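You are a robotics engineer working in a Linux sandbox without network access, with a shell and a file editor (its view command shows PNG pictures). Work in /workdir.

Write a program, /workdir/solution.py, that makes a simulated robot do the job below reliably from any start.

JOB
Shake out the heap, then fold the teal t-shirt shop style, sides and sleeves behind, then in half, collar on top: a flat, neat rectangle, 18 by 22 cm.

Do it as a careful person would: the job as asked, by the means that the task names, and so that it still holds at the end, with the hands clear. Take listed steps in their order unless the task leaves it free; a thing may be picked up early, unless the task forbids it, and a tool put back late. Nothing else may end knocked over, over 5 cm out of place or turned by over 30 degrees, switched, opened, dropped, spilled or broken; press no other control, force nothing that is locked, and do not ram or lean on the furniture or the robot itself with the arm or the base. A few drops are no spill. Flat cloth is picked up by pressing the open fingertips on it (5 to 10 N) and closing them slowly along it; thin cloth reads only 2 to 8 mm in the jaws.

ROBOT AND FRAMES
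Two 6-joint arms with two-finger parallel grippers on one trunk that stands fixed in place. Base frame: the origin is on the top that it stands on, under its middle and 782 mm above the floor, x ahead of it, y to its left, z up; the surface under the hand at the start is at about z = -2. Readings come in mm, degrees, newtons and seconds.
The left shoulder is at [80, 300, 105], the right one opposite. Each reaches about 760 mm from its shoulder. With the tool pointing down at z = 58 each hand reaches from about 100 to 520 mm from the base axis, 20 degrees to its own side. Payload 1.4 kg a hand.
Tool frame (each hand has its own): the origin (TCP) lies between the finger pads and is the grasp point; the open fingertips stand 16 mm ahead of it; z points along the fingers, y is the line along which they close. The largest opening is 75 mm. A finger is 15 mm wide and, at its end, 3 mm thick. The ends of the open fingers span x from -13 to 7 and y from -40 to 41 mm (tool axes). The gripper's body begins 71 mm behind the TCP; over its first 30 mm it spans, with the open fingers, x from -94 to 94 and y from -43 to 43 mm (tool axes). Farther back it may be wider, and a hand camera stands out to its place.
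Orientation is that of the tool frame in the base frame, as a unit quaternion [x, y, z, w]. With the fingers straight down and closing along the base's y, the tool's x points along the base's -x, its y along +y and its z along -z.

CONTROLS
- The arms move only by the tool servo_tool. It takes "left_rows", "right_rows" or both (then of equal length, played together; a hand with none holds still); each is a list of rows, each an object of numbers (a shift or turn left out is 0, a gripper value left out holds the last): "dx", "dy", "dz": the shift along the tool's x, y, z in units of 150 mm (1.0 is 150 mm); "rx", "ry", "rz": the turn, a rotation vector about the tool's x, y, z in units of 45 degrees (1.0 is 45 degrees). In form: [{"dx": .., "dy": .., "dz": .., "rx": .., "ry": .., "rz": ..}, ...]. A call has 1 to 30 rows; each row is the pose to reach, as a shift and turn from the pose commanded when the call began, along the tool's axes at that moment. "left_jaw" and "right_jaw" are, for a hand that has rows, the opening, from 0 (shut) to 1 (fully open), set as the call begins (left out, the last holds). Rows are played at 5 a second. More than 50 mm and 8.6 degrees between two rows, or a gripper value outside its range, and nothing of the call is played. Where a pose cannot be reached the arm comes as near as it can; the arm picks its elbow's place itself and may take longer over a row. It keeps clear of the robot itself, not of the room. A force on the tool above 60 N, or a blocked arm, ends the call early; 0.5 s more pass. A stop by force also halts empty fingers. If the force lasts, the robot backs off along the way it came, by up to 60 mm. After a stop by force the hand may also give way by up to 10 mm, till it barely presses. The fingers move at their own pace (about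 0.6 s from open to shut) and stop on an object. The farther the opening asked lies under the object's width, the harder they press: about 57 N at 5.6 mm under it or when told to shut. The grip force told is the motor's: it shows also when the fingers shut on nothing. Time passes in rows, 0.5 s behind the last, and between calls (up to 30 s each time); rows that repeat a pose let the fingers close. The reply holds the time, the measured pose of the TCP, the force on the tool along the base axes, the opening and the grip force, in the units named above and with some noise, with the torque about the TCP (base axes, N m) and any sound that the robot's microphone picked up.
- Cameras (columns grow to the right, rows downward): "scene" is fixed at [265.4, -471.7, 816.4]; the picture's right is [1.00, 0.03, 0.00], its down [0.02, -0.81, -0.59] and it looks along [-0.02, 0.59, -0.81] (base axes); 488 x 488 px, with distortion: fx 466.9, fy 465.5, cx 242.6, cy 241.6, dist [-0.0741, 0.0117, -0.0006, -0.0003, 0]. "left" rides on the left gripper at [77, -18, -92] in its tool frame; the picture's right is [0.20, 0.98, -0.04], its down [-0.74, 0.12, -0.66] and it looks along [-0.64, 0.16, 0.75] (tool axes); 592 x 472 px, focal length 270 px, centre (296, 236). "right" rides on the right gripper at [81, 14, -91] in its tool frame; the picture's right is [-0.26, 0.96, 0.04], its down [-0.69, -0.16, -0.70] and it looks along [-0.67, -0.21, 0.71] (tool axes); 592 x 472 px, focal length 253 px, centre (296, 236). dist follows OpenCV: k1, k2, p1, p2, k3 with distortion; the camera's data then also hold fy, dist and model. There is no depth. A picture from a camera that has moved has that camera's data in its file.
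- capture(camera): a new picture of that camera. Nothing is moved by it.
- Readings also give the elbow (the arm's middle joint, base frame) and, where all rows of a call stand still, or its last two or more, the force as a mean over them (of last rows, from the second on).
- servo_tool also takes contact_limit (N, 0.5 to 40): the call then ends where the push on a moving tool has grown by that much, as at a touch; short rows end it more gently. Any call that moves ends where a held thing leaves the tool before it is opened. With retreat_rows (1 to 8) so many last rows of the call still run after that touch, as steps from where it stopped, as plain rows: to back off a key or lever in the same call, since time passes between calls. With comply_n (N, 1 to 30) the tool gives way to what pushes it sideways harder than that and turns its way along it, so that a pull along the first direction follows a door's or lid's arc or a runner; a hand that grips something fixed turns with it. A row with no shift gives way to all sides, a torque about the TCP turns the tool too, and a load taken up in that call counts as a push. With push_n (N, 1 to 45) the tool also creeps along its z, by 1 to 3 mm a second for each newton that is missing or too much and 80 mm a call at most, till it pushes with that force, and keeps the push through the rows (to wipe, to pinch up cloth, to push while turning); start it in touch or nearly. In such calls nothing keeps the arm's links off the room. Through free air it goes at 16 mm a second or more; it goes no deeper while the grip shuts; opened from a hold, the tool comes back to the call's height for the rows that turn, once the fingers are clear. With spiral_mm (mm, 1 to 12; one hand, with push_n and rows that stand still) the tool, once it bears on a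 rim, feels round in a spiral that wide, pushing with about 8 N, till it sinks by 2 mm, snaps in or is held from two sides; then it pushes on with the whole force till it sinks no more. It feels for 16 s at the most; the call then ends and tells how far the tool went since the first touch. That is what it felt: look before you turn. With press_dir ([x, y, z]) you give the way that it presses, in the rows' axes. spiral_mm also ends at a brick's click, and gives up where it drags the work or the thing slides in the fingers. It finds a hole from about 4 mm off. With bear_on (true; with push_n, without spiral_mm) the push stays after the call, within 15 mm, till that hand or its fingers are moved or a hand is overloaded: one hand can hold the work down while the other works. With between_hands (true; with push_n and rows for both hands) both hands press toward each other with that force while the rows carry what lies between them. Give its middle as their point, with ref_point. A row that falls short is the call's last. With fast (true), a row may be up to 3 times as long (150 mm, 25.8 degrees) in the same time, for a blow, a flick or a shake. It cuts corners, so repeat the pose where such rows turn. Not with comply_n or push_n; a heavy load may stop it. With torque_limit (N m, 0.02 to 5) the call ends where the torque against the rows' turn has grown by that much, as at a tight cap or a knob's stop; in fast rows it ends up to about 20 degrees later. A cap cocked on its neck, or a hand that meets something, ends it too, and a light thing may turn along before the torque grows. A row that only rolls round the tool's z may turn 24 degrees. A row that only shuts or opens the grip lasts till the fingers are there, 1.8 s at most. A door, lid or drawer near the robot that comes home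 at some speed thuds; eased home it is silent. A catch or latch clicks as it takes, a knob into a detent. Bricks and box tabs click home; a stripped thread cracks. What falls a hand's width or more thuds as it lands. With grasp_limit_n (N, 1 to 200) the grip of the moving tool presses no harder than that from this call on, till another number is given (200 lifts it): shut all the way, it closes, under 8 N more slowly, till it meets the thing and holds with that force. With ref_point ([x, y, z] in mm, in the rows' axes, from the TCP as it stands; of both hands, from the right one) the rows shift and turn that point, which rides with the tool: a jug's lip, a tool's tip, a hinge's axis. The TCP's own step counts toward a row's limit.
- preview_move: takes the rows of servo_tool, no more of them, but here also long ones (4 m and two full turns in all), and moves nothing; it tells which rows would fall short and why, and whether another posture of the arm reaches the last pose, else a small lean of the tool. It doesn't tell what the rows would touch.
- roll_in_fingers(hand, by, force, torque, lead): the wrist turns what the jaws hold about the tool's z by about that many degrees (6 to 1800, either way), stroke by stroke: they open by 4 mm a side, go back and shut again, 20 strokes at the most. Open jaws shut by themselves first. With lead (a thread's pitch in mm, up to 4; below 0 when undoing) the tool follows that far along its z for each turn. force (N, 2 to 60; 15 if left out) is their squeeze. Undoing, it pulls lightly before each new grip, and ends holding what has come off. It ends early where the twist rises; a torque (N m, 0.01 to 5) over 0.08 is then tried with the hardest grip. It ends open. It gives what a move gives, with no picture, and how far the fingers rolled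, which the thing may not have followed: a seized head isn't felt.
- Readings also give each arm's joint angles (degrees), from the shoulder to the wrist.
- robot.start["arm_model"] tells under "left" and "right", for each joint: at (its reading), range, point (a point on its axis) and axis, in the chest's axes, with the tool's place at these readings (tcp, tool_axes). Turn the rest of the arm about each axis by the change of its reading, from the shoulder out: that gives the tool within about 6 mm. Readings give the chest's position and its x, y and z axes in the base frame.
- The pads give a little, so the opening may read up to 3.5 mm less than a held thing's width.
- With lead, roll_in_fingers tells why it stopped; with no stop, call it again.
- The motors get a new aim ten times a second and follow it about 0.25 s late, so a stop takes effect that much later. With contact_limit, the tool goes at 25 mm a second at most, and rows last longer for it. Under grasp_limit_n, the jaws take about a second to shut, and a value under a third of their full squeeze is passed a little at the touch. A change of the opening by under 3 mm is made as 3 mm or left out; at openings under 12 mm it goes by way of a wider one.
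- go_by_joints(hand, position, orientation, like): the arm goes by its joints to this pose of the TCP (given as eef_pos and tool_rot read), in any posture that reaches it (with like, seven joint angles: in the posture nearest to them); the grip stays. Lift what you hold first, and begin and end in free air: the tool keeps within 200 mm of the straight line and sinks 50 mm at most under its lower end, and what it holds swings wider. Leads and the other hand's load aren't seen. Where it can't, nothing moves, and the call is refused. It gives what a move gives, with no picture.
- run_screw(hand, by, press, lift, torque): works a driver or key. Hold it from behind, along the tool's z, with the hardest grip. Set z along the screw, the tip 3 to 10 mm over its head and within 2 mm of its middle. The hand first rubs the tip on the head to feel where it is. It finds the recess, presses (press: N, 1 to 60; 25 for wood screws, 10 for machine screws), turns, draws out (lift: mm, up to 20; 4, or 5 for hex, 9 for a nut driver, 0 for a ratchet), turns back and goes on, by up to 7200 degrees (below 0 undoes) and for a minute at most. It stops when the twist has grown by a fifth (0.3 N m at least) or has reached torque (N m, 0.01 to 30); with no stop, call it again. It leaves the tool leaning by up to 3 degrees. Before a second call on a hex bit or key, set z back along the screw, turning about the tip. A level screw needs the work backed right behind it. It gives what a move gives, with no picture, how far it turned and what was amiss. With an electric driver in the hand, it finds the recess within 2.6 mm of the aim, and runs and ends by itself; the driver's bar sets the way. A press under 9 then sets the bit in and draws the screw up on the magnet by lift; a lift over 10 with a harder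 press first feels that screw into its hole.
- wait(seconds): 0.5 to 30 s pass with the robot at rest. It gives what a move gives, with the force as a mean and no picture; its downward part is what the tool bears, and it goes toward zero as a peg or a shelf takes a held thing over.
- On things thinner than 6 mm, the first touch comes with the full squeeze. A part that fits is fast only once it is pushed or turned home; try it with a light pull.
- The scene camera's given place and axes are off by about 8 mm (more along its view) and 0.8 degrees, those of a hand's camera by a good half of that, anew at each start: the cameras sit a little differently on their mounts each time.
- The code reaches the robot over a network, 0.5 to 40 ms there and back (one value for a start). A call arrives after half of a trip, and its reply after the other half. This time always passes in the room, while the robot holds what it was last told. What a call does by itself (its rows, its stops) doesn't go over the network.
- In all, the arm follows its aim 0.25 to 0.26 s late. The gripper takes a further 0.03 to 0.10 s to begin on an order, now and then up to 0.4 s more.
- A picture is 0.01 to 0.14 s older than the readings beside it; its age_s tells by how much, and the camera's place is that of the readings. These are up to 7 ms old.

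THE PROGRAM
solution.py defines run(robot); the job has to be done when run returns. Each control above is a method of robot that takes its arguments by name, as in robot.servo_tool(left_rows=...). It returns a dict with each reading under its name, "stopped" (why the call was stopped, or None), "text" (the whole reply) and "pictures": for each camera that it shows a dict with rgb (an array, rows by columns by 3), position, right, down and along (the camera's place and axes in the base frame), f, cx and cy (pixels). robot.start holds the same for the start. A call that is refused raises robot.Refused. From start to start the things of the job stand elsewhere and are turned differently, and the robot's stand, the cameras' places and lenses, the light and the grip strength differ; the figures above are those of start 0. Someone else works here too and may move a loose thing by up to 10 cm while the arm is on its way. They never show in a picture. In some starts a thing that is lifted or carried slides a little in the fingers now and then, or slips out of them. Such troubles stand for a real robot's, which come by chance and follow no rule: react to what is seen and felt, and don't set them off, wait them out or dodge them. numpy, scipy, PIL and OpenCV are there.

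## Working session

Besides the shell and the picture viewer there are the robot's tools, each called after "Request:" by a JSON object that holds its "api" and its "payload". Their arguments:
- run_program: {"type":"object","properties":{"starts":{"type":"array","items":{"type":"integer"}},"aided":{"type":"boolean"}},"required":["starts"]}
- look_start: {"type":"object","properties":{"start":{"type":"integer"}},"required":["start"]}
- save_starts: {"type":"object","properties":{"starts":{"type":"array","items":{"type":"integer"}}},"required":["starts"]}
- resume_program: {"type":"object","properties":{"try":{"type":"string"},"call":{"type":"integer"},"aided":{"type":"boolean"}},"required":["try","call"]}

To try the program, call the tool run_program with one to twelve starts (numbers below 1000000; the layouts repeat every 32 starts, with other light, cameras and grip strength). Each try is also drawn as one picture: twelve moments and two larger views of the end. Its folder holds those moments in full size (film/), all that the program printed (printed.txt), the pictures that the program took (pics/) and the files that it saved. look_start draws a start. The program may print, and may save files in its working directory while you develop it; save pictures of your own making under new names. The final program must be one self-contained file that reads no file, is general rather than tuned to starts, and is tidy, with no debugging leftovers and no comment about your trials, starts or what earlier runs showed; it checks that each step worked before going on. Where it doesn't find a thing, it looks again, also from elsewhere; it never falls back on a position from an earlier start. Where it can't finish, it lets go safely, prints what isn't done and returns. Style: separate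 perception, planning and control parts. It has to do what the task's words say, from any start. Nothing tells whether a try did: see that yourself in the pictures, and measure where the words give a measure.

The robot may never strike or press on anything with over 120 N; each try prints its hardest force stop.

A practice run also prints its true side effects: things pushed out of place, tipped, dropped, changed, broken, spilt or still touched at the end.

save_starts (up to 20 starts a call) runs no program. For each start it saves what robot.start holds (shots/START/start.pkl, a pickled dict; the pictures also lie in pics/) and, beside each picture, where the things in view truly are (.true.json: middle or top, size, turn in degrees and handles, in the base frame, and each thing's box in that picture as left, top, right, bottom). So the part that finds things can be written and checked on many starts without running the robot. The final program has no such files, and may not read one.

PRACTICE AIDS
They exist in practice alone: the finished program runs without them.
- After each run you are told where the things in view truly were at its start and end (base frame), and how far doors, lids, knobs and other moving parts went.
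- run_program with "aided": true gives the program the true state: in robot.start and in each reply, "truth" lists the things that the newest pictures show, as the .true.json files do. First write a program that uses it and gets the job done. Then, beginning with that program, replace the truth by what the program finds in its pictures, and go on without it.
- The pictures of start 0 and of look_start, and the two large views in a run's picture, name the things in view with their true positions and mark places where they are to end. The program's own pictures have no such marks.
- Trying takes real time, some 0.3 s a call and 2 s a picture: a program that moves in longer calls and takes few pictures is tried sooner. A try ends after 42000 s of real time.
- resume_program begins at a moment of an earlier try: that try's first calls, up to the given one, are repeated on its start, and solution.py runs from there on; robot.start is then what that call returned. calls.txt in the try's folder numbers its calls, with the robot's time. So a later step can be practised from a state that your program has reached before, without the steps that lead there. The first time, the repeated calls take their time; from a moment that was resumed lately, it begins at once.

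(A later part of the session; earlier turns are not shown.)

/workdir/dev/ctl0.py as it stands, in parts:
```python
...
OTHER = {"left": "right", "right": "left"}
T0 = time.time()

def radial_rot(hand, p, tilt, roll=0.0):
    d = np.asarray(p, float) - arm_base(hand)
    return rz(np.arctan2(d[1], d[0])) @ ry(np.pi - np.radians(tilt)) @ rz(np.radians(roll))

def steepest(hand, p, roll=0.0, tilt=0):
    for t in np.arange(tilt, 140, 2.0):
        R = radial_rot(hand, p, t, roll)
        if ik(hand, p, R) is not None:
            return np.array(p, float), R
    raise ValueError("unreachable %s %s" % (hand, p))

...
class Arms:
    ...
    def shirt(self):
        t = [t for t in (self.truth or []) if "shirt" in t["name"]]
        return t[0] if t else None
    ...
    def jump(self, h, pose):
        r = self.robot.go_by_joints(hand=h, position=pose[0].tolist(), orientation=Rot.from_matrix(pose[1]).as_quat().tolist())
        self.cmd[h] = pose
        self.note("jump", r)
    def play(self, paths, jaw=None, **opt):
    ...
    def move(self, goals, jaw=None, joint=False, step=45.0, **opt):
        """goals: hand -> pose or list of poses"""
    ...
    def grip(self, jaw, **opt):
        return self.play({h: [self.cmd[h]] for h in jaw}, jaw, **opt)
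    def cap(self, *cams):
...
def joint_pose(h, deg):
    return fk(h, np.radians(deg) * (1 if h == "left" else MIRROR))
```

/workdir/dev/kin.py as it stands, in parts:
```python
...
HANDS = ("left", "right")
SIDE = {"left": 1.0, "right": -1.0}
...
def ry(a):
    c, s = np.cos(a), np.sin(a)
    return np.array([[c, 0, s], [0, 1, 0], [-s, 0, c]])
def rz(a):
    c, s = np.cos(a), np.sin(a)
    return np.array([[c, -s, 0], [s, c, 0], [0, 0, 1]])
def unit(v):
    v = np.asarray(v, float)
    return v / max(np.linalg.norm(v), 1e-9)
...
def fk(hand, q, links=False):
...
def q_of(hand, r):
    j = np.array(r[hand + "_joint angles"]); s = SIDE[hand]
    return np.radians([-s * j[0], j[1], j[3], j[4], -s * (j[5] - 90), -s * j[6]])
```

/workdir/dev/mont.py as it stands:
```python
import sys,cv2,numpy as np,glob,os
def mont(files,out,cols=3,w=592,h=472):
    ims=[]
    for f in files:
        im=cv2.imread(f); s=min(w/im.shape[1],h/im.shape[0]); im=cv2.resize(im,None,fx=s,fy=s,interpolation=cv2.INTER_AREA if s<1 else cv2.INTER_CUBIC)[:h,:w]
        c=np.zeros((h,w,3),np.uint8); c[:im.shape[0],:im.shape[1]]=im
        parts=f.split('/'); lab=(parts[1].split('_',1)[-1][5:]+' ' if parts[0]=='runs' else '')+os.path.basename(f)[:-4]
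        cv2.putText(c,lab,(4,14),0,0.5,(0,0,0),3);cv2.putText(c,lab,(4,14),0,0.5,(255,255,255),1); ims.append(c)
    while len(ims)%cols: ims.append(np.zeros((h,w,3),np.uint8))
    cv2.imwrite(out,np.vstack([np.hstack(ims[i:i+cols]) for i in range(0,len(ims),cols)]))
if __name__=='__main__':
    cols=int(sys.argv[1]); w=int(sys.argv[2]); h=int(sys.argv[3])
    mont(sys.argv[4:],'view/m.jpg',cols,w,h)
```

Request:
{"api": "run_program", "payload": {"starts": [8,7,5,2], "aided": true}}

```text
start 8: the program ran to its end; ended at 29 s after 21 calls; force stops 0; side effects: none; picture: runs/005_start8/film.png
truly, at the start (base frame, mm): teal t-shirt middle [385.0, 277.0, 22.0], its own corners (two of the hem, then the upper outer ends) [[495.0, 326.0, 0.0], [437.0, 364.0, 10.0], [433.0, 339.0, -1.0], [363.0, 170.0, -1.0]], the middle of its top edge [311.0, 351.0, 7.0], 23% lying open; green napkin middle [593.0, -224.0, -1.0], its own corners [[719.0, -368.0, -1.0], [737.0, -108.0, -1.0], [475.0, -86.0, -1.0], [457.0, -346.0, -1.0]], 100% lying open; lantern switch middle [796.0, -279.0, 30.0], turned to 0.0 degrees (shut 0.0, open 60.0); wind-up lantern middle [809.0, -348.0, 73.0], turned -170.0 degrees; bean bowl middle [736.0, 49.0, 24.0], turned 72.0 degrees
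truly, at the end (base frame, mm): teal t-shirt middle [311.0, 169.0, 16.0], its own corners (two of the hem, then the upper outer ends) [[342.0, 385.0, 0.0], [323.0, 288.0, 0.0], [293.0, 116.0, -1.0], [342.0, 90.0, -1.0]], the middle of its top edge [308.0, 22.0, 6.0], 32% lying open
truly, parts that move: lantern switch turns from 0 (shut) to 60 (open) degrees: 0 at the start, 0 to 0 on the way, 0 at the end
.9  3. ] F[-1.3, 0.6, 4.6] w37.1 r [ 196.9 -105.8  394.3] e[ 0.6  0.  -0.9] F[0.1, 0.2, -1.5] w75.1 
             [[496.0, 329.0, 0.0], [437.0, 363.0, 10.0], [433.0, 339.0, -1.0], [363.0, 170.0, -1.0]] [311.0, 351.0, 7.0] 0.23 63.0
play     t4.9 w17 l [482.7 320.4  15.3] e[-1.3 -0.7  9.3] F[4.6, 0.3, 15.6] w37.1 r [ 196.8 -105.8  394.3] e[ 0.5  0.  -0.9] F[0.1, -0.8, -1.1] w75.1 
             [[496.0, 330.0, 0.0], [437.0, 363.0, 10.0], [433.0, 339.0, -1.0], [363.0, 170.0, -1.0]] [311.0, 351.0, 7.0] 0.23 63.0
play     t10.4 w67 l [481.6 315.1  15. ] e[-2.4 -6.   9. ] F[3.5, -0.7, 16.1] w7.8 r [ 196.9 -105.8  394.3] e[ 0.6  0.  -0.9] F[-0.2, 0.3, -1.2] w75.1 
             [[495.0, 315.0, 1.0], [440.0, 360.0, 8.0], [433.0, 339.0, -1.0], [363.0, 170.0, -1.0]] [311.0, 351.0, 7.0] 0.22 63.0
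play     t14.3 w97 l [330.6 150.9 594.5] e[ 0.6  0.9 -5.5] F[0.7, -1.5, 2.4] w7.1 r [ 196.8 -105.8  394.3] e[ 0.5  0.  -0.9] F[0.3, -0.3, -0.7] w75.1 
             [[348.0, 146.0, 603.0], [408.0, 207.0, 406.0], [333.0, 220.0, 150.0], [420.0, 140.0, 250.0]] [321.0, 129.0, 177.0] 0.13 606.0
play     t16.5 w116 l [329.4 149.3 597.7] e[-0.6 -0.7 -2.3] F[-0.1, 0.5, -1.3] w7.1 r [ 196.8 -105.8  394.3] e[ 0.5  0.  -0.9] F[-0.6, 0.5, -0.2] w75.1 
             [[348.0, 145.0, 606.0], [396.0, 215.0, 409.0], [312.0, 219.0, 151.0], [397.0, 165.0, 247.0]] [342.0, 137.0, 175.0] 0.1 609.0
play     t18.4 w130 l [329.4 149.3 597.8] e[-0.6 -0.7 -2.2] F[0.1, 0.6, -2.8] w7.1 r [ 199.2 -170.   330. ] e[-0.8 -0.   0. ] F[-0.1, 1.5, 1.3] w75.1 
             [[348.0, 145.0, 606.0], [396.0, 216.0, 409.0], [308.0, 223.0, 152.0], [391.0, 169.0, 247.0]] [334.0, 140.0, 176.0] 0.1 609.0
play     t22.9 w170 l [330.  381.1  41.8] e[0.  1.1 1.8] F[0.3, -0.4, 0.7] w6.8 r [ 199.3 -170.   330.1] e[-0.7 -0.   0.1] F[-0.3, 0.5, 1.3] w75.1 
             [[340.0, 387.0, 24.0], [323.0, 288.0, 0.0], [293.0, 116.0, -1.0], [342.0, 90.0, -1.0]] [308.0, 22.0, 6.0] 0.3 57.0
play     t24.1 w179 l [329.7 381.1  40.6] e[-0.3  1.1  0.6] F[-0.1, 0.2, 0.1] w75.1 r [ 199.4 -170.1  330.1] e[-0.6 -0.1  0.1] F[-0.3, 0.2, 1.6] w75.1 
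             [[342.0, 384.0, 1.0], [323.0, 287.0, 0.0], [293.0, 116.0, -1.0], [342.0, 90.0, -1.0]] [308.0, 22.0, 6.0] 0.31 57.0
play     t28.6 w189 l [273.2 102.6 364.6] e[ 0.3  0.7 -0.6] F[0.5, 0.3, 2.1] w75.1 r [ 272.8 -101.5  366. ] e[-0.1  0.4  0.8] F[0.3, 0.6, 0.9] w75.1 
             [[342.0, 385.0, 0.0], [323.0, 288.0, 0.0], [293.0, 116.0, -1.0], [342.0, 90.0, -1.0]] [308.0, 22.0, 6.0] 0.32 57.0

start 7: the program ran to its end; ended at 24 s after 21 calls; force stops 0; side effects: none; picture: runs/005_start7/film.png
truly, at the start (base frame, mm): teal t-shirt middle [313.0, 367.0, 21.0], its own corners (two of the hem, then the upper outer ends) [[386.0, 407.0, 0.0], [336.0, 466.0, 0.0], [310.0, 435.0, -1.0], [386.0, 275.0, -1.0]], the middle of its top edge [200.0, 370.0, 7.0], 24% lying open; green napkin middle [588.0, -117.0, -1.0], its own corners [[736.0, -239.0, -1.0], [712.0, 21.0, -1.0], [450.0, 0.0, -1.0], [474.0, -259.0, -1.0]], 100% lying open; bean bowl middle [716.0, 269.0, 24.0], turned 49.0 degrees
truly, at the end (base frame, mm): teal t-shirt middle [322.0, 170.0, 14.0], its own corners (two of the hem, then the upper outer ends) [[418.0, 266.0, 9.0], [321.0, 403.0, 2.0], [392.0, 71.0, 1.0], [348.0, -3.0, 4.0]], the middle of its top edge [284.0, 18.0, 5.0], 36% lying open
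   2.2] F[-1.0, -0.3, 7.9] w38.0 r [ 196.6 -106.1  394.9] e[ 0.3 -0.3 -0.3] F[0.1, 0.0, 0.9] w75.0 
             [[388.0, 406.0, 0.0], [335.0, 465.0, 0.0], [310.0, 434.0, -1.0], [386.0, 276.0, -1.0]] [201.0, 370.0, 7.0] 0.24 66.0
play     t4.8 w15 l [332.8 452.5  14.3] e[-0.5 -1.8  8.3] F[2.5, 4.0, 22.3] w37.8 r [ 196.6 -106.1  394.9] e[ 0.3 -0.3 -0.3] F[-0.4, -0.7, 0.8] w75.0 
             [[388.0, 406.0, 0.0], [335.0, 465.0, -1.0], [310.0, 434.0, -1.0], [386.0, 276.0, -1.0]] [201.0, 370.0, 7.0] 0.24 66.0
play     t6.0 w26 l [337.3 443.   14.2] e[  4.  -11.3   8.2] F[4.8, -0.1, 21.9] w4.6 r [ 196.6 -106.1  394.9] e[ 0.3 -0.3 -0.3] F[-0.1, 1.0, 1.2] w75.0 
             [[388.0, 406.0, 0.0], [346.0, 445.0, 1.0], [308.0, 432.0, -1.0], [386.0, 276.0, -1.0]] [201.0, 370.0, 7.0] 0.23 65.0
play     t10.1 w64 l [329.5 150.9 594.7] e[-0.5  0.9 -5.3] F[-0.5, 1.0, -2.6] w4.2 r [ 196.6 -106.1  394.9] e[ 0.3 -0.3 -0.3] F[-0.5, 0.3, 1.8] w75.0 
             [[311.0, 204.0, 509.0], [335.0, 142.0, 605.0], [395.0, 135.0, 252.0], [414.0, 141.0, 216.0]] [336.0, 87.0, 192.0] 0.1 616.0
play     t12.2 w83 l [328.1 151.  596.5] e[-1.9  1.  -3.5] F[0.1, 0.4, -2.1] w4.2 r [ 196.6 -106.1  394.9] e[ 0.3 -0.3 -0.3] F[-0.4, 0.0, 0.7] w75.0 
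             [[332.0, 208.0, 511.0], [334.0, 142.0, 606.0], [397.0, 140.0, 254.0], [406.0, 169.0, 216.0]] [334.0, 107.0, 190.0] 0.09 618.0
play     t14.2 w94 l [329.  151.1 595.1] e[-1.   1.1 -4.9] F[-0.5, 0.0, -0.4] w4.2 r [ 200.5 -170.3  329.6] e[ 0.5 -0.3 -0.4] F[-0.9, -0.3, 1.1] w75.0 
             [[332.0, 206.0, 509.0], [334.0, 141.0, 605.0], [392.0, 141.0, 252.0], [406.0, 170.0, 214.0]] [330.0, 113.0, 188.0] 0.09 617.0
play     t18.7 w136 l [329.1 380.7  39.8] e[-0.9  0.7 -0.2] F[-2.4, -0.6, -0.5] w4.2 r [ 200.  -170.   329.7] e[-0.  -0.  -0.3] F[0.2, -0.8, 1.4] w75.0 
             [[418.0, 267.0, 10.0], [337.0, 384.0, 24.0], [392.0, 71.0, 1.0], [348.0, -3.0, 4.0]] [284.0, 18.0, 5.0] 0.35 51.0
play     t19.8 w146 l [329.2 380.4  39.8] e[-0.8  0.4 -0.2] F[-1.1, 0.7, -0.8] w75.0 r [ 200.1 -170.1  329.8] e[ 0.1 -0.1 -0.2] F[0.4, -0.5, 0.3] w75.0 
             [[418.0, 266.0, 9.0], [321.0, 403.0, 2.0], [392.0, 71.0, 1.0], [348.0, -3.0, 4.0]] [284.0, 18.0, 5.0] 0.36 51.0
play     t24.4 w150 l [274.2 102.6 364.1] e[ 1.3  0.7 -1.1] F[-0.2, 1.0, -0.1] w75.0 r [ 272.5 -101.2  366. ] e[-0.4  0.7  0.8] F[-0.5, 0.0, -2.2] w75.0 
             [[418.0, 266.0, 9.0], [321.0, 403.0, 2.0], [392.0, 71.0, 1.0], [348.0, -3.0, 4.0]] [284.0, 18.0, 5.0] 0.36 51.0

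start 5: the program ran to its end; ended at 28 s after 21 calls; force stops 0; side effects: none; picture: runs/005_start5/film.png
truly, at the start (base frame, mm): teal t-shirt middle [330.0, 296.0, 19.0], its own corners (two of the hem, then the upper outer ends) [[413.0, 350.0, 2.0], [374.0, 346.0, 4.0], [365.0, 429.0, -1.0], [327.0, 186.0, -3.0]], the middle of its top edge [261.0, 368.0, 6.0], 24% lying open; green napkin middle [538.0, -225.0, -3.0], its own corners [[656.0, -376.0, -3.0], [689.0, -118.0, -3.0], [429.0, -81.0, -3.0], [395.0, -339.0, -3.0]], 100% lying open; lemon half middle [762.0, -173.0, 12.0], turned 107.0 degrees; bean bowl middle [715.0, 52.0, 22.0], turned 136.0 degrees; wind-up lantern middle [788.0, -437.0, 71.0], turned 165.0 degrees; lantern switch middle [806.0, -369.0, 28.0], turned to 0.0 degrees (shut 0.0, open 60.0)
truly, at the end (base frame, mm): teal t-shirt middle [319.0, 168.0, 15.0], its own corners (two of the hem, then the upper outer ends) [[327.0, 388.0, -2.0], [260.0, 319.0, -1.0], [257.0, 136.0, -3.0], [361.0, 78.0, -3.0]], the middle of its top edge [301.0, -2.0, 7.0], 33% lying open
truly, parts that move: lantern switch turns from 0 (shut) to 60 (open) degrees: 0 at the start, 0 to 0 on the way, 0 at the end
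 -0.6  4.8] F[3.4, 0.3, 10.7] w37.7 r [ 196.8 -105.3  396.4] e[0.5 0.5 1.2] F[0.1, -0.3, -1.3] w75.1 
             [[409.0, 348.0, 2.0], [373.0, 346.0, 3.0], [366.0, 429.0, -2.0], [327.0, 186.0, -3.0]] [261.0, 368.0, 6.0] 0.24 66.0
play     t4.1 w13 l [402.2 342.3  14.4] e[-0.7 -1.2 10.4] F[3.6, 1.5, 21.5] w37.7 r [ 196.8 -105.3  396.4] e[0.5 0.5 1.2] F[-0.9, -0.8, -2.0] w75.1 
             [[408.0, 348.0, 2.0], [373.0, 346.0, 3.0], [366.0, 429.0, -2.0], [327.0, 186.0, -3.0]] [261.0, 368.0, 6.0] 0.24 66.0
play     t9.6 w74 l [402.  335.3  14.1] e[-0.9 -8.2 10.1] F[0.8, -2.0, 18.7] w3.1 r [ 196.8 -105.3  396.4] e[0.5 0.5 1.2] F[0.4, -0.3, -1.3] w75.1 
             [[408.0, 335.0, -1.0], [374.0, 347.0, 6.0], [365.0, 429.0, -2.0], [327.0, 186.0, -3.0]] [261.0, 368.0, 6.0] 0.23 66.0
play     t13.5 w107 l [329.7 150.3 595.4] e[-0.3  0.3 -4.6] F[-0.4, 0.7, -2.6] w3.1 r [ 196.8 -105.3  396.4] e[0.5 0.5 1.2] F[0.1, -0.1, -1.5] w75.1 
             [[369.0, 149.0, 582.0], [299.0, 214.0, 455.0], [278.0, 115.0, 156.0], [332.0, 188.0, 245.0]] [412.0, 86.0, 167.0] 0.13 592.0
play     t15.7 w122 l [330.6 155.  596.8] e[ 0.6  5.  -3.2] F[0.5, -0.1, 2.1] w3.1 r [ 196.3 -105.4  396.5] e[-0.   0.4  1.3] F[-0.2, -0.6, -1.8] w75.1 
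             [[373.0, 152.0, 582.0], [295.0, 162.0, 439.0], [290.0, 196.0, 157.0], [354.0, 193.0, 239.0]] [375.0, 86.0, 163.0] 0.11 592.0
play     t17.6 w133 l [330.7 155.  596.9] e[ 0.7  5.  -3.1] F[0.7, -0.8, 1.4] w3.1 r [ 201.3 -170.   329. ] e[ 1.3 -0.  -1. ] F[0.3, 0.4, 1.7] w75.1 
             [[373.0, 152.0, 581.0], [292.0, 167.0, 440.0], [276.0, 203.0, 160.0], [346.0, 204.0, 241.0]] [362.0, 92.0, 162.0] 0.11 592.0
play     t22.2 w168 l [330.1 382.6  40.3] e[0.1 2.6 0.3] F[-1.7, -1.7, 0.4] w3.1 r [ 200.6 -168.6  329.5] e[ 0.6  1.4 -0.5] F[-1.1, -1.1, 2.3] w75.1 
             [[333.0, 386.0, 2.0], [259.0, 319.0, -2.0], [257.0, 136.0, -3.0], [361.0, 78.0, -3.0]] [301.0, -2.0, 9.0] 0.32 55.0
play     t23.3 w176 l [330.5 381.4  39.9] e[ 0.5  1.4 -0.1] F[-1.7, -1.0, 0.3] w75.1 r [ 200.7 -168.7  329.5] e[ 0.7  1.3 -0.5] F[0.1, 0.2, 1.4] w75.1 
             [[326.0, 388.0, -2.0], [260.0, 319.0, -1.0], [257.0, 136.0, -3.0], [361.0, 78.0, -3.0]] [301.0, -2.0, 7.0] 0.33 55.0
play     t27.9 w186 l [275.5 101.1 365.1] e[ 2.6 -0.8 -0.1] F[1.5, 0.9, 1.4] w75.1 r [ 270.  -100.3  364.5] e[-2.9  1.6 -0.7] F[0.0, -0.1, -1.5] w75.1 
             [[327.0, 388.0, -2.0], [260.0, 319.0, -1.0], [257.0, 136.0, -3.0], [361.0, 78.0, -3.0]] [301.0, -2.0, 7.0] 0.33 54.0

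start 2: the program ran to its end; ended at 25 s after 21 calls; force stops 0; side effects: none; picture: runs/005_start2/film.png
truly, at the start (base frame, mm): teal t-shirt middle [396.0, 361.0, 18.0], its own corners (two of the hem, then the upper outer ends) [[415.0, 347.0, -5.0], [486.0, 334.0, -5.0], [455.0, 443.0, 19.0], [291.0, 367.0, -5.0]], the middle of its top edge [455.0, 271.0, -2.0], 26% lying open; green napkin middle [628.0, -136.0, -6.0], its own corners [[768.0, -265.0, -6.0], [759.0, -5.0, -6.0], [496.0, -11.0, -6.0], [505.0, -271.0, -6.0]], 100% lying open; bean bowl middle [799.0, 189.0, 19.0], turned 99.0 degrees
truly, at the end (base frame, mm): teal t-shirt middle [309.0, 249.0, 13.0], its own corners (two of the hem, then the upper outer ends) [[469.0, 189.0, 10.0], [343.0, 373.0, 12.0], [352.0, 370.0, 6.0], [290.0, 42.0, 9.0]], the middle of its top edge [356.0, 269.0, 20.0], 38% lying open
4.2, 1.3, 14.6] w37.7 r [ 196.2 -106.7  395.1] e[-0.1 -0.9 -0.1] F[-0.5, 0.0, 0.5] w75.1 
             [[415.0, 347.0, -5.0], [487.0, 332.0, -6.0], [459.0, 441.0, 18.0], [291.0, 367.0, -5.0]] [455.0, 271.0, -2.0] 0.26 75.0
play     t4.3 w12 l [472.7 337.   10.2] e[-1.8 -0.4  8.2] F[3.2, 0.9, 23.0] w37.7 r [ 196.2 -106.7  395.1] e[-0.1 -0.9 -0.1] F[0.5, -0.4, 1.2] w75.1 
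             [[415.0, 347.0, -5.0], [487.0, 332.0, -6.0], [459.0, 441.0, 18.0], [291.0, 367.0, -5.0]] [455.0, 271.0, -2.0] 0.26 75.0
play     t6.2 w29 l [470.5 336.3  10.3] e[-4.  -1.1  8.3] F[1.4, -0.7, 22.0] w5.2 r [ 196.2 -106.7  395. ] e[-0.1 -0.9 -0.2] F[-0.1, -0.3, 0.1] w75.1 
             [[415.0, 347.0, -5.0], [488.0, 333.0, -6.0], [471.0, 431.0, 16.0], [291.0, 367.0, -5.0]] [455.0, 271.0, -2.0] 0.25 74.0
play     t10.2 w62 l [332.2 149.6 591.4] e[ 2.2 -0.4 -8.6] F[-0.5, 1.6, -3.0] w4.4 r [ 196.2 -106.7  395. ] e[-0.1 -0.9 -0.2] F[-0.3, 0.3, 0.3] w75.1 
             [[409.0, 60.0, 410.0], [346.0, 132.0, 614.0], [371.0, 218.0, 518.0], [382.0, 69.0, 265.0]] [374.0, 85.0, 506.0] 0.13 630.0
play     t12.4 w81 l [331.  148.2 597.8] e[ 1.  -1.8 -2.2] F[-0.1, -0.6, -3.2] w4.4 r [ 196.2 -106.7  395. ] e[-0.1 -0.9 -0.2] F[0.2, -0.5, 1.9] w75.1 
             [[397.0, 57.0, 413.0], [344.0, 130.0, 621.0], [359.0, 212.0, 514.0], [367.0, 76.0, 263.0]] [366.0, 83.0, 509.0] 0.12 637.0
play     t14.3 w96 l [331.  148.2 597.9] e[ 1.  -1.8 -2.1] F[-0.8, -0.4, -2.8] w4.4 r [ 199.1 -167.6  329.4] e[-0.9  2.4 -0.6] F[-0.3, -0.6, 1.9] w75.1 
             [[400.0, 56.0, 414.0], [344.0, 130.0, 621.0], [360.0, 216.0, 516.0], [374.0, 73.0, 264.0]] [368.0, 83.0, 509.0] 0.12 637.0
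play     t18.9 w139 l [328.1 375.4  42.5] e[-1.9 -4.6  2.5] F[-1.8, -0.7, 0.4] w4.1 r [ 199.3 -167.7  329.3] e[-0.7  2.3 -0.7] F[-0.5, -0.7, 2.2] w75.1 
             [[468.0, 190.0, 10.0], [341.0, 375.0, 14.0], [351.0, 373.0, 8.0], [290.0, 42.0, 9.0]] [356.0, 273.0, 24.0] 0.38 57.0
play     t20.0 w148 l [328.2 376.3  41.6] e[-1.8 -3.7  1.6] F[-0.9, -0.2, 0.0] w75.1 r [ 199.3 -167.7  329.3] e[-0.7  2.3 -0.7] F[0.0, -0.9, 1.1] w75.1 
             [[469.0, 189.0, 10.0], [343.0, 373.0, 12.0], [352.0, 370.0, 6.0], [290.0, 42.0, 9.0]] [356.0, 269.0, 20.0] 0.38 59.0
play     t24.5 w155 l [272.2 103.3 363.6] e[-0.7  1.4 -1.6] F[0.7, 1.2, 2.2] w75.1 r [ 274.7 -100.4  365.3] e[1.8 1.5 0.1] F[-0.5, -0.8, -1.5] w75.1 
             [[469.0, 189.0, 10.0], [343.0, 373.0, 12.0], [352.0, 370.0, 6.0], [290.0, 42.0, 9.0]] [356.0, 269.0, 20.0] 0.38 59.0
```

```bash
cd /workdir; ls -la --time-style=full-iso runs/005_start*/printed.txt; ls runs/005_start8 runs/005_start8/pics; python3 dev/mont.py 4 490 390 $(for s in 8 7 5 2; do ls runs/005_start$s/pics/*.png | sed -n '5p;9p;11p;13p'; done)
```

```text
-rw-r--r-- 1 agent agent 3122 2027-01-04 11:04:51.659379567 +0000 runs/005_start2/printed.txt
-rw-r--r-- 1 agent agent 3100 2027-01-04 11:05:02.190980708 +0000 runs/005_start5/printed.txt
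-rw-r--r-- 1 agent agent 3111 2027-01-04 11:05:01.442980672 +0000 runs/005_start7/printed.txt
-rw-r--r-- 1 agent agent 3112 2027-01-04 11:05:04.203757339 +0000 runs/005_start8/printed.txt
runs/005_start8:
calls.txt
cap001.pkl
cap002.pkl
cap003.pkl
cap004.pkl
cap005.pkl
cap006.pkl
cap007.pkl
cap008.pkl
cap009.pkl
cap010.pkl
film
film.png
pics
printed.txt
solution.py

runs/005_start8/pics:
000_left.json
000_left.png
000_right.json
000_right.png
000_scene.json
000_scene.png
003_left.json
003_left.png
006_left.json
006_left.png
010_left.json
010_left.png
011_right.json
011_right.png
012_scene.json
012_scene.png
015_right.json
015_right.png
016_scene.json
016_scene.png
021_left.json
021_left.png
022_right.json
022_right.png
023_scene.json
023_scene.png
```

View /workdir/view/m.jpg

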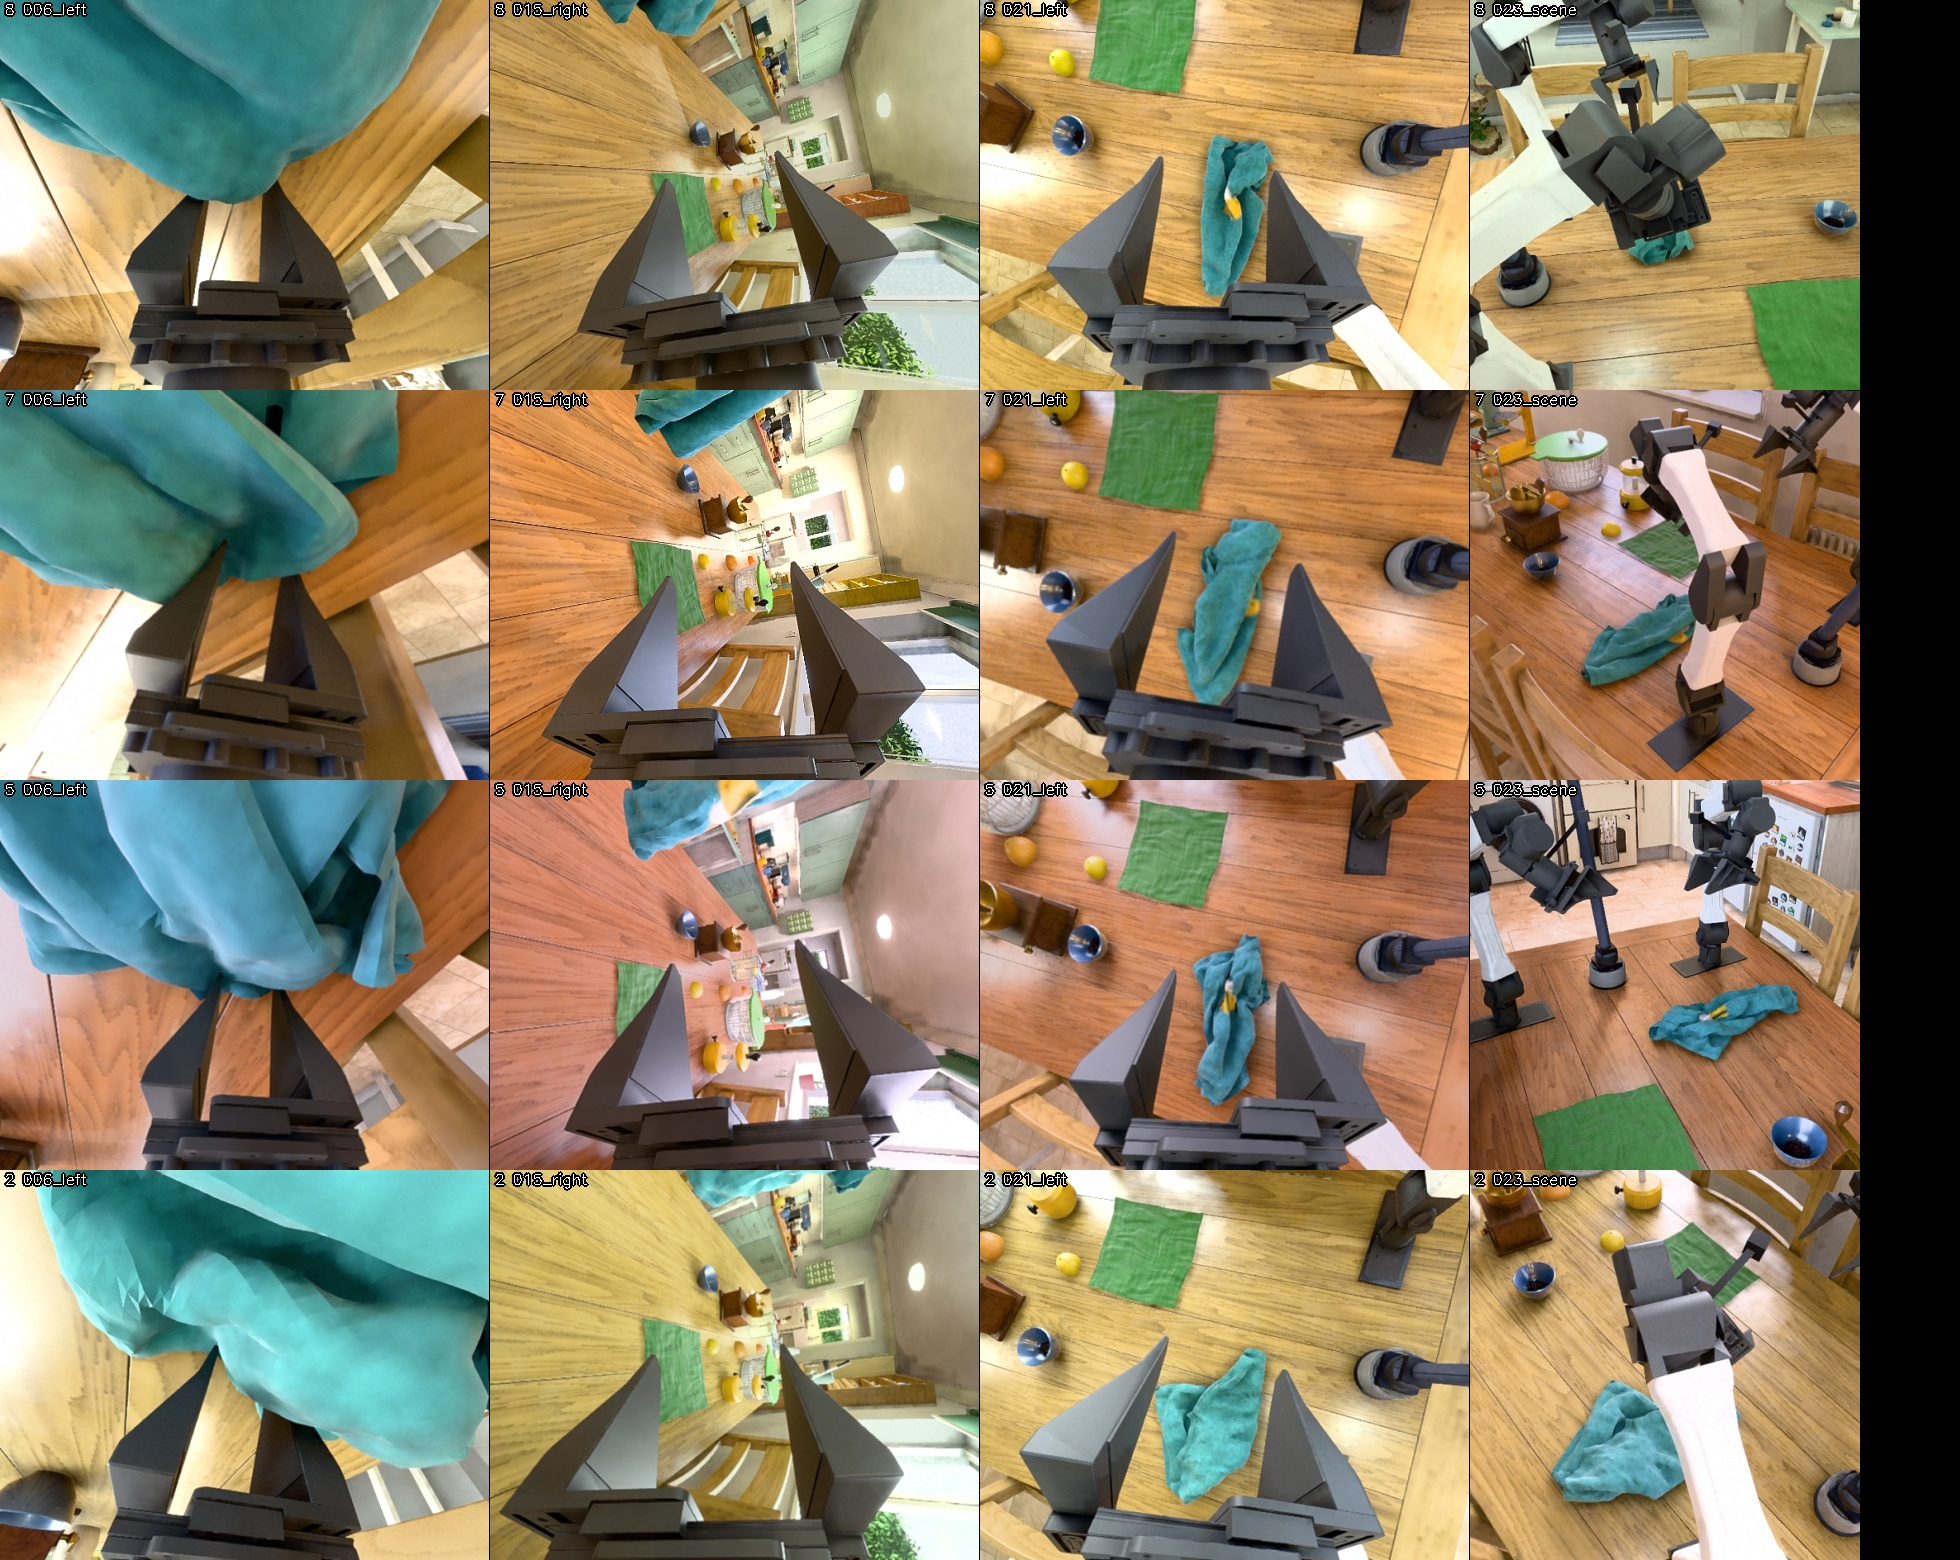

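```bash
cd /workdir && python3 - <<'E'
s=open('dev/ctl0.py').read()
s=s.replace("T0 = time.time()\n","T0 = time.time()\nimport builtins\ndef print(*a):\n    with open('log.txt','a') as f: builtins.print(*a,file=f)\n",1)
open('dev/ctl0.py','w').write(s)
E
cat > dev/probe3.py <<'E'
def pinch(A,h,g,tz):
    A.move({h: steepest(h, [g[0], g[1], 100])}, joint=True, jaw={h:0.5})
    A.move({h: steepest(h, [g[0], g[1], tz + 12])})
    A.grip({h: 0})
def run(robot):
    A = Arms(robot)
    VIEW = [-18, -14, 78, 85, 10, -112]
    PARK = [-25, -30, 85, 80, 10, -112]
    A.jump('right', joint_pose('right', PARK))
    s = A.shirt(); c = np.array(s['centre']); o = np.array(s['own_corners'][:2])
    k = np.argmax(np.linalg.norm((o - c)[:, :2], axis=1)); g = o[k] + 8 * unit((c - o[k]) * [1, 1, 0])
    tz = min(p[2] for p in s['own_corners']) - 1
    A.jump('left', steepest('left', [g[0], g[1], 130]))
    pinch(A,'left',g,tz)
    top = steepest('left', [330, 100, 580])
    A.move({'left': [steepest('left', [330, 250, 250]), top, steepest('left', [450, 80, 420]), steepest('left', [330, 50, 200]), steepest('left', [220, 50, 60]), steepest('left', [200, 120, 50])]})
    A.cap('right','scene')
    s = A.shirt(); c = np.array(s['centre']); o = np.array(s['own_corners'][1-k]); g = o + 8 * unit((c - o) * [1, 1, 0])
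    pinch(A,'right',g,tz)
    def both(x,z,w,tilt):
        return {h:(np.array([x,40+SIDE[h]*w/2,z]), rz(-SIDE[h]*0.4)@ry(np.pi-np.radians(tilt))) for h in HANDS}
    A.move(both(260,200,220,40))
    A.move(both(300,540,240,90))
    for w in (260,280,300):
        A.move(both(300,540,w,90))
    A.cap('scene','left','right')
    a,b=both(300,540,280,90),both(300,460,280,90)
    A.play({h:[b[h],a[h],b[h],a[h],a[h]] for h in HANDS},fast=True)
    way=[both(540,470,280,90),both(500,370,280,70),both(350,200,280,40),both(190,60,280,10),both(150,35,280,0)]
    A.move({h:[w[h] for w in way] for h in HANDS})
    A.grip({h:0.5 for h in HANDS})
    w=both(180,150,300,10)
    A.move({h:[w[h],joint_pose(h, VIEW)] for h in HANDS}, joint=True)
    A.grip({h:0 for h in HANDS})
    A.cap('left', 'right', 'scene')
E
cat dev/kin.py dev/ctl0.py dev/probe3.py > solution.py
```

```text
(no output)
```

Request:
{"api": "run_program", "payload": {"starts": [8,7,5], "aided": true}}

```text
start 8: the program ran to its end; ended at 34 s after 28 calls; force stops 1, the hardest at 84 N; side effects: none; picture: runs/006_start8/film.png
truly, at the start (base frame, mm): teal t-shirt middle [385.0, 277.0, 22.0], its own corners (two of the hem, then the upper outer ends) [[495.0, 326.0, 0.0], [437.0, 364.0, 10.0], [433.0, 339.0, -1.0], [363.0, 170.0, -1.0]], the middle of its top edge [311.0, 351.0, 7.0], 23% lying open; green napkin middle [593.0, -224.0, -1.0], its own corners [[719.0, -368.0, -1.0], [737.0, -108.0, -1.0], [475.0, -86.0, -1.0], [457.0, -346.0, -1.0]], 100% lying open; lantern switch middle [796.0, -279.0, 30.0], turned to 0.0 degrees (shut 0.0, open 60.0); wind-up lantern middle [809.0, -348.0, 73.0], turned -170.0 degrees; bean bowl middle [736.0, 49.0, 24.0], turned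 72.0 degrees
truly, at the end (base frame, mm): teal t-shirt middle [326.0, 91.0, 20.0], its own corners (two of the hem, then the upper outer ends) [[344.0, 121.0, 12.0], [310.0, 170.0, 4.0], [438.0, 181.0, -1.0], [425.0, 19.0, 27.0]], the middle of its top edge [407.0, 67.0, 1.0], 25% lying open; green napkin middle [593.0, -224.0, -1.0], its own corners [[719.0, -368.0, -1.0], [737.0, -108.0, -1.0], [475.0, -86.0, -1.0], [457.0, -346.0, -1.0]], 100% lying open
truly, parts that move: lantern switch turns from 0 (shut) to 60 (open) degrees: 0 at the start, 0 to 0 on the way, 0 at the end

start 7: the program ran to its end; ended at 34 s after 28 calls; force stops 1, the hardest at 89 N; side effects: none; picture: runs/006_start7/film.png
truly, at the start (base frame, mm): teal t-shirt middle [313.0, 367.0, 21.0], its own corners (two of the hem, then the upper outer ends) [[386.0, 407.0, 0.0], [336.0, 466.0, 0.0], [310.0, 435.0, -1.0], [386.0, 275.0, -1.0]], the middle of its top edge [200.0, 370.0, 7.0], 24% lying open; green napkin middle [588.0, -117.0, -1.0], its own corners [[736.0, -239.0, -1.0], [712.0, 21.0, -1.0], [450.0, 0.0, -1.0], [474.0, -259.0, -1.0]], 100% lying open; bean bowl middle [716.0, 269.0, 24.0], turned 49.0 degrees
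truly, at the end (base frame, mm): teal t-shirt middle [348.0, 81.0, 17.0], its own corners (two of the hem, then the upper outer ends) [[293.0, 108.0, 34.0], [294.0, 166.0, 6.0], [437.0, 4.0, 8.0], [484.0, 8.0, 10.0]], the middle of its top edge [433.0, 105.0, 0.0], 25% lying open; green napkin middle [588.0, -117.0, -1.0], its own corners [[736.0, -239.0, -1.0], [712.0, 21.0, -1.0], [450.0, 0.0, -1.0], [474.0, -259.0, -1.0]], 100% lying open

start 5: the program ran to its end; ended at 34 s after 28 calls; force stops 1, the hardest at 72 N; side effects: none; picture: runs/006_start5/film.png
truly, at the start (base frame, mm): teal t-shirt middle [330.0, 296.0, 19.0], its own corners (two of the hem, then the upper outer ends) [[413.0, 350.0, 2.0], [374.0, 346.0, 4.0], [365.0, 429.0, -1.0], [327.0, 186.0, -3.0]], the middle of its top edge [261.0, 368.0, 6.0], 24% lying open; green napkin middle [538.0, -225.0, -3.0], its own corners [[656.0, -376.0, -3.0], [689.0, -118.0, -3.0], [429.0, -81.0, -3.0], [395.0, -339.0, -3.0]], 100% lying open; lemon half middle [762.0, -173.0, 12.0], turned 107.0 degrees; bean bowl middle [715.0, 52.0, 22.0], turned 136.0 degrees; wind-up lantern middle [788.0, -437.0, 71.0], turned 165.0 degrees; lantern switch middle [806.0, -369.0, 28.0], turned to 0.0 degrees (shut 0.0, open 60.0)
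truly, at the end (base frame, mm): teal t-shirt middle [349.0, 89.0, 20.0], its own corners (two of the hem, then the upper outer ends) [[303.0, 117.0, 21.0], [274.0, 168.0, -2.0], [424.0, 197.0, -2.0], [470.0, 52.0, 9.0]], the middle of its top edge [361.0, 103.0, -2.0], 25% lying open; green napkin middle [538.0, -225.0, -3.0], its own corners [[656.0, -376.0, -3.0], [689.0, -118.0, -3.0], [429.0, -81.0, -3.0], [395.0, -339.0, -3.0]], 100% lying open
truly, parts that move: lantern switch turns from 0 (shut) to 60 (open) degrees: 0 at the start, 0 to 0 on the way, 0 at the end; coffee mill crank turns from 0 (shut) to 360 (open) degrees: 0 at the start, 0 to 0 on the way, 0 at the end
```

```bash
cd /workdir && grep -v -e chest -e elbow -e moment -e '^left_' -e '^right_' runs/006_start7/log.txt | cut -c1-260 | sed -n 10,36p;  python3 dev/mont.py 3 490 390 $(for s in 8 7 5; do ls runs/006_start$s/pics/*.png | sed -n '4p'; done)
```

```text
             [[386.0, 407.0, 0.0], [339.0, 454.0, -1.0], [304.0, 433.0, -1.0], [386.0, 276.0, -1.0]] [201.0, 370.0, 7.0] 0.23 65.0
play     t13.0 w69 l [331.3  49.3 202.4] e[ 1.3 -0.7  2.4] F[1.1, 0.3, 0.0] w4.0 r [ 238.8 -140.4  372.1] e[0.5 0.3 0.2] F[-0.1, -0.1, 0.0] w75.0 
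             [[358.0, 22.0, 67.0], [338.0, 49.0, 184.0], [510.0, 30.0, 12.0], [551.0, 64.0, 10.0]] [432.0, 87.0, 0.0] 0.17 209.0
play     t14.8 w84 l [199.3 118.4  49.3] e[-0.7 -1.6 -0.7] F[1.6, -1.8, -0.2] w4.0 r [ 238.8 -140.4  372.1] e[0.5 0.3 0.2] F[-0.2, 0.0, 0.0] w75.0 
             [[297.0, 75.0, 24.0], [203.0, 121.0, 30.0], [477.0, 8.0, 14.0], [522.0, 25.0, 34.0]] [433.0, 93.0, 0.0] 0.25 65.0
play     t17.7 w109 l [199.2 118.3  49.2] e[-0.8 -1.7 -0.8] F[-0.4, -0.4, -0.1] w4.0 r [301.3 -14.1 261. ] e[ -3.6 -88.2 161. ] F[1.3, 1.1, 1.2] w38.0 stopped in row 13 (left hand): the arm was blocked (arm near the other arm); the commanded pose is now the me
t: 17.7
right hand out of reach, approached as far as the arm can: row 12 (row 12: the arm would meet the other arm; short by 4.0 mm and 1.0 degrees)
right joints allow a turn about the tool's z of: [60.0, -100.0]
stops so far: 1
stopped in row 13 (left hand): the arm was blocked (arm near the other arm); the commanded pose is now the measured one
             [[297.0, 75.0, 23.0], [203.0, 120.0, 30.0], [477.0, 8.0, 14.0], [522.0, 24.0, 34.0]] [433.0, 93.0, 0.0] 0.25 65.0
play     t18.4 w116 l [199.2 118.3  49.2] e[-0.8 -1.7 -0.8] F[0.5, -0.7, 0.4] w4.0 r [300.9  -9.5 245.9] e[ -4.  -83.6 235.9] F[-0.7, -0.2, -0.9] w38.0 
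             [[297.0, 75.0, 23.0], [203.0, 120.0, 30.0], [477.0, 8.0, 14.0], [522.0, 24.0, 34.0]] [433.0, 93.0, 0.0] 0.25 65.0
play     t19.5 w126 l [199.2 118.3  49.2] e[-0.8 -1.7 -0.8] F[0.0, -0.1, -0.1] w4.0 r [300.1  -9.  245.8] e[ -4.8 -83.1 235.8] F[0.0, -0.2, 0.5] w0.0 
             [[297.0, 75.0, 23.0], [203.0, 120.0, 30.0], [477.0, 8.0, 14.0], [522.0, 24.0, 34.0]] [433.0, 93.0, 0.0] 0.25 65.0
play     t20.7 w134 l [224.  130.5 113.9] e[-36.  -19.5 -86.1] F[0.0, -0.7, -1.4] w4.0 r [237.4 -37.7 289.9] e[-22.6  32.3  89.9] F[-0.9, 0.3, -0.8] w0.0 
             [[302.0, 75.0, 23.0], [230.0, 129.0, 97.0], [476.0, 7.0, 13.0], [522.0, 23.0, 34.0]] [433.0, 93.0, 0.0] 0.24 119.0
play     t21.4 w140 l [240.9 119.4 150.5] e[ -59.1  -40.6 -389.5] F[0.1, -1.8, -1.7] w4.0 r [238.  -40.7 292.7] e[ -62.    39.3 -247.3] F[0.2, 1.4, 1.8] w0.0 
             [[304.0, 74.0, 23.0], [247.0, 117.0, 134.0], [476.0, 7.0, 13.0], [522.0, 23.0, 33.0]] [433.0, 93.0, 0.0] 0.23 154.0
play     t22.1 w144 l [246.5 128.1 154.5] e[ -53.5  -41.9 -385.5] F[0.3, -0.2, -2.3] w4.0 r [234.9 -50.7 292.8] e[ -65.1   39.3 -247.2] F[0.3, 0.9, 2.8] w0.0 
             [[305.0, 76.0, 26.0], [253.0, 126.0, 138.0], [476.0, 7.0, 13.0], [522.0, 23.0, 33.0]] [433.0, 93.0, 0.0] 0.22 158.0
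play     t22.8 w149 l [250.9 135.4 159. ] e[ -49.1  -44.6 -381. ] F[-1.4, 0.0, -2.6] w4.0 r [232.4 -59.6 294.1] e[ -67.6   40.4 -245.9] F[0.3, 1.8, 2.0] w0.0 
             [[308.0, 79.0, 29.0], [258.0, 134.0, 143.0], [476.0, 7.0, 13.0], [522.0, 23.0, 33.0]] [433.0, 93.0, 0.0] 0.22 162.0
play     t23.6 w155 l [255.2 143.7 162.7] e[ -44.8  -46.3 -377.3] F[-0.1, -0.6, -1.1] w4.0 r [228.9 -69.1 293.5] e[ -71.1   40.9 -246.5] F[0.5, 1.9, 2.4] w0.0 
             [[311.0, 86.0, 31.0], [262.0, 142.0, 147.0], [475.0, 7.0, 13.0], [522.0, 23.0, 33.0]] [433.0, 93.0, 0.0] 0.22 166.0
play     t25.2 w169 l [248.9 137.5 159.1] e[ -51.1  -42.5 -380.9] F[-0.7, 0.8, -0.9] w4.0 r [232.6 -60.8 292.7] e[ -67.4   39.2 -247.3] F[-0.8, -0.2, -2.5] w0.0 
```

View /workdir/view/m.jpg

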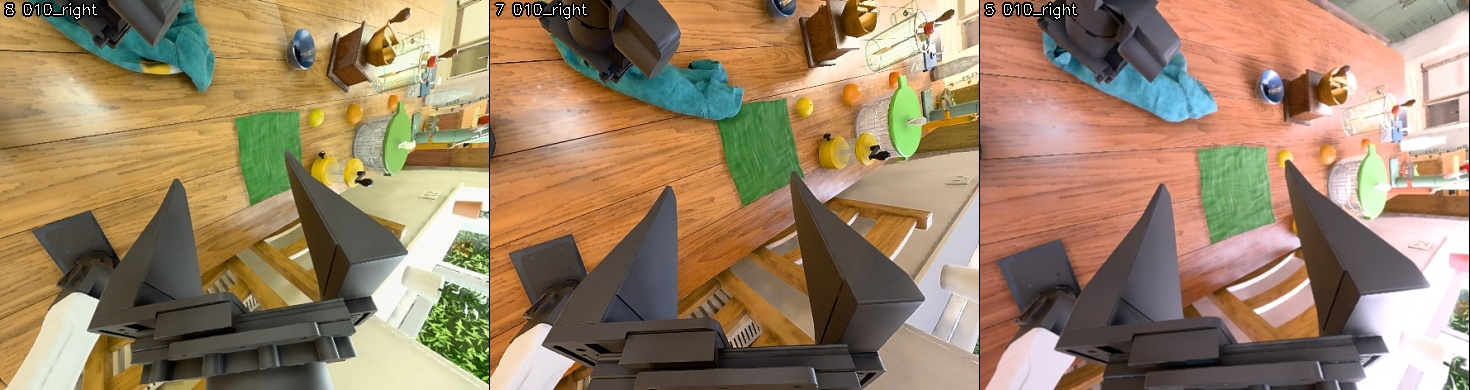

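```bash
cd /workdir && cat >> dev/kin.py <<'E'

# Spheres (x, y, z, radius) that cover the hand, in the tool frame, and the wrist motor, in the frame of link 4.
HAND_BALLS = np.array([[-3, 0, 2, 16], [-15, 0, -28, 30], [-40, 0, -62, 48], [-44, 0, -88, 62], [-44, 0, -130, 40], [-44, 0, -166, 45],
                       [81, 0, -93, 36], [45, 0, -108, 24], [12, 0, -122, 22]], float)
WRIST_BALLS = np.array([[-62, 0, 0, 52], [-45, 0, -45, 42]], float)

def balls(hand, q):
    p, R, (sh, el, j4, w) = fk(hand, q, True)
    R4 = rz(q[0]) @ ry(q[1] + q[2] + q[3])
    s = np.linspace(0, 1, 6)[:, None]
    centres = np.vstack([p + HAND_BALLS[:, :3] @ R.T, w + WRIST_BALLS[:, :3] @ R4.T, el + s * (j4 - el), sh + s * (el - sh)])
    return centres, np.r_[HAND_BALLS[:, 3], WRIST_BALLS[:, 3], 60, 70, 62, 55, 50, 45, np.full(6, 40.0)]

def clearance(ql, qr):
    (a, ra), (b, rb) = balls("left", ql), balls("right", qr)
    return (np.linalg.norm(a[:, None] - b, axis=2) - ra[:, None] - rb).min()
E
cat > dev/t4.py <<'E'
import pickle,sys,cv2; sys.path.insert(0,'dev')
from kin import *
ims=[]
for i in (10,24,26):
    s=pickle.load(open(f'shots/{i}/start.pkl','rb')); c=s['pictures']['scene']; im=cv2.resize(c['rgb'][:,:,::-1],None,fx=1.3,fy=1.3)
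    M=np.array([c['right'],c['down'],c['along']])
    for h in HANDS:
        P,r=balls(h,q_of(h,s)); X=(P-c['position'])@M.T
        for x,rr in zip(X,r):
            cv2.circle(im,(int(1.3*(c['cx']+c['f']*x[0]/x[2])),int(1.3*(c['cy']+c['f']*x[1]/x[2]))),int(1.3*rr*c['f']/x[2]),(0,0,255),1)
    ims.append(im)
cv2.imwrite('view/m.jpg',np.hstack(ims))
r=pickle.load(open('runs/006_start7/cap001.pkl','rb'))['read']
print(q_of('left',r))
E
python3 dev/t4.py; grep -A22 '^t: 17.7' runs/006_start7/log.txt | grep joint
```

```text
[-0.91629786  0.04537856  2.08392313  1.00880031 -0.00349066 -0.0122173 ]
left_joint angles: [52.5, 2.6, 0.0, 119.4, 57.8, 90.2, 0.8]
right_joint angles: [42.6, 14.4, 0.0, 58.6, 83.4, 85.4, 50.0]
right joints allow a turn about the tool's z of: [60.0, -100.0]
```

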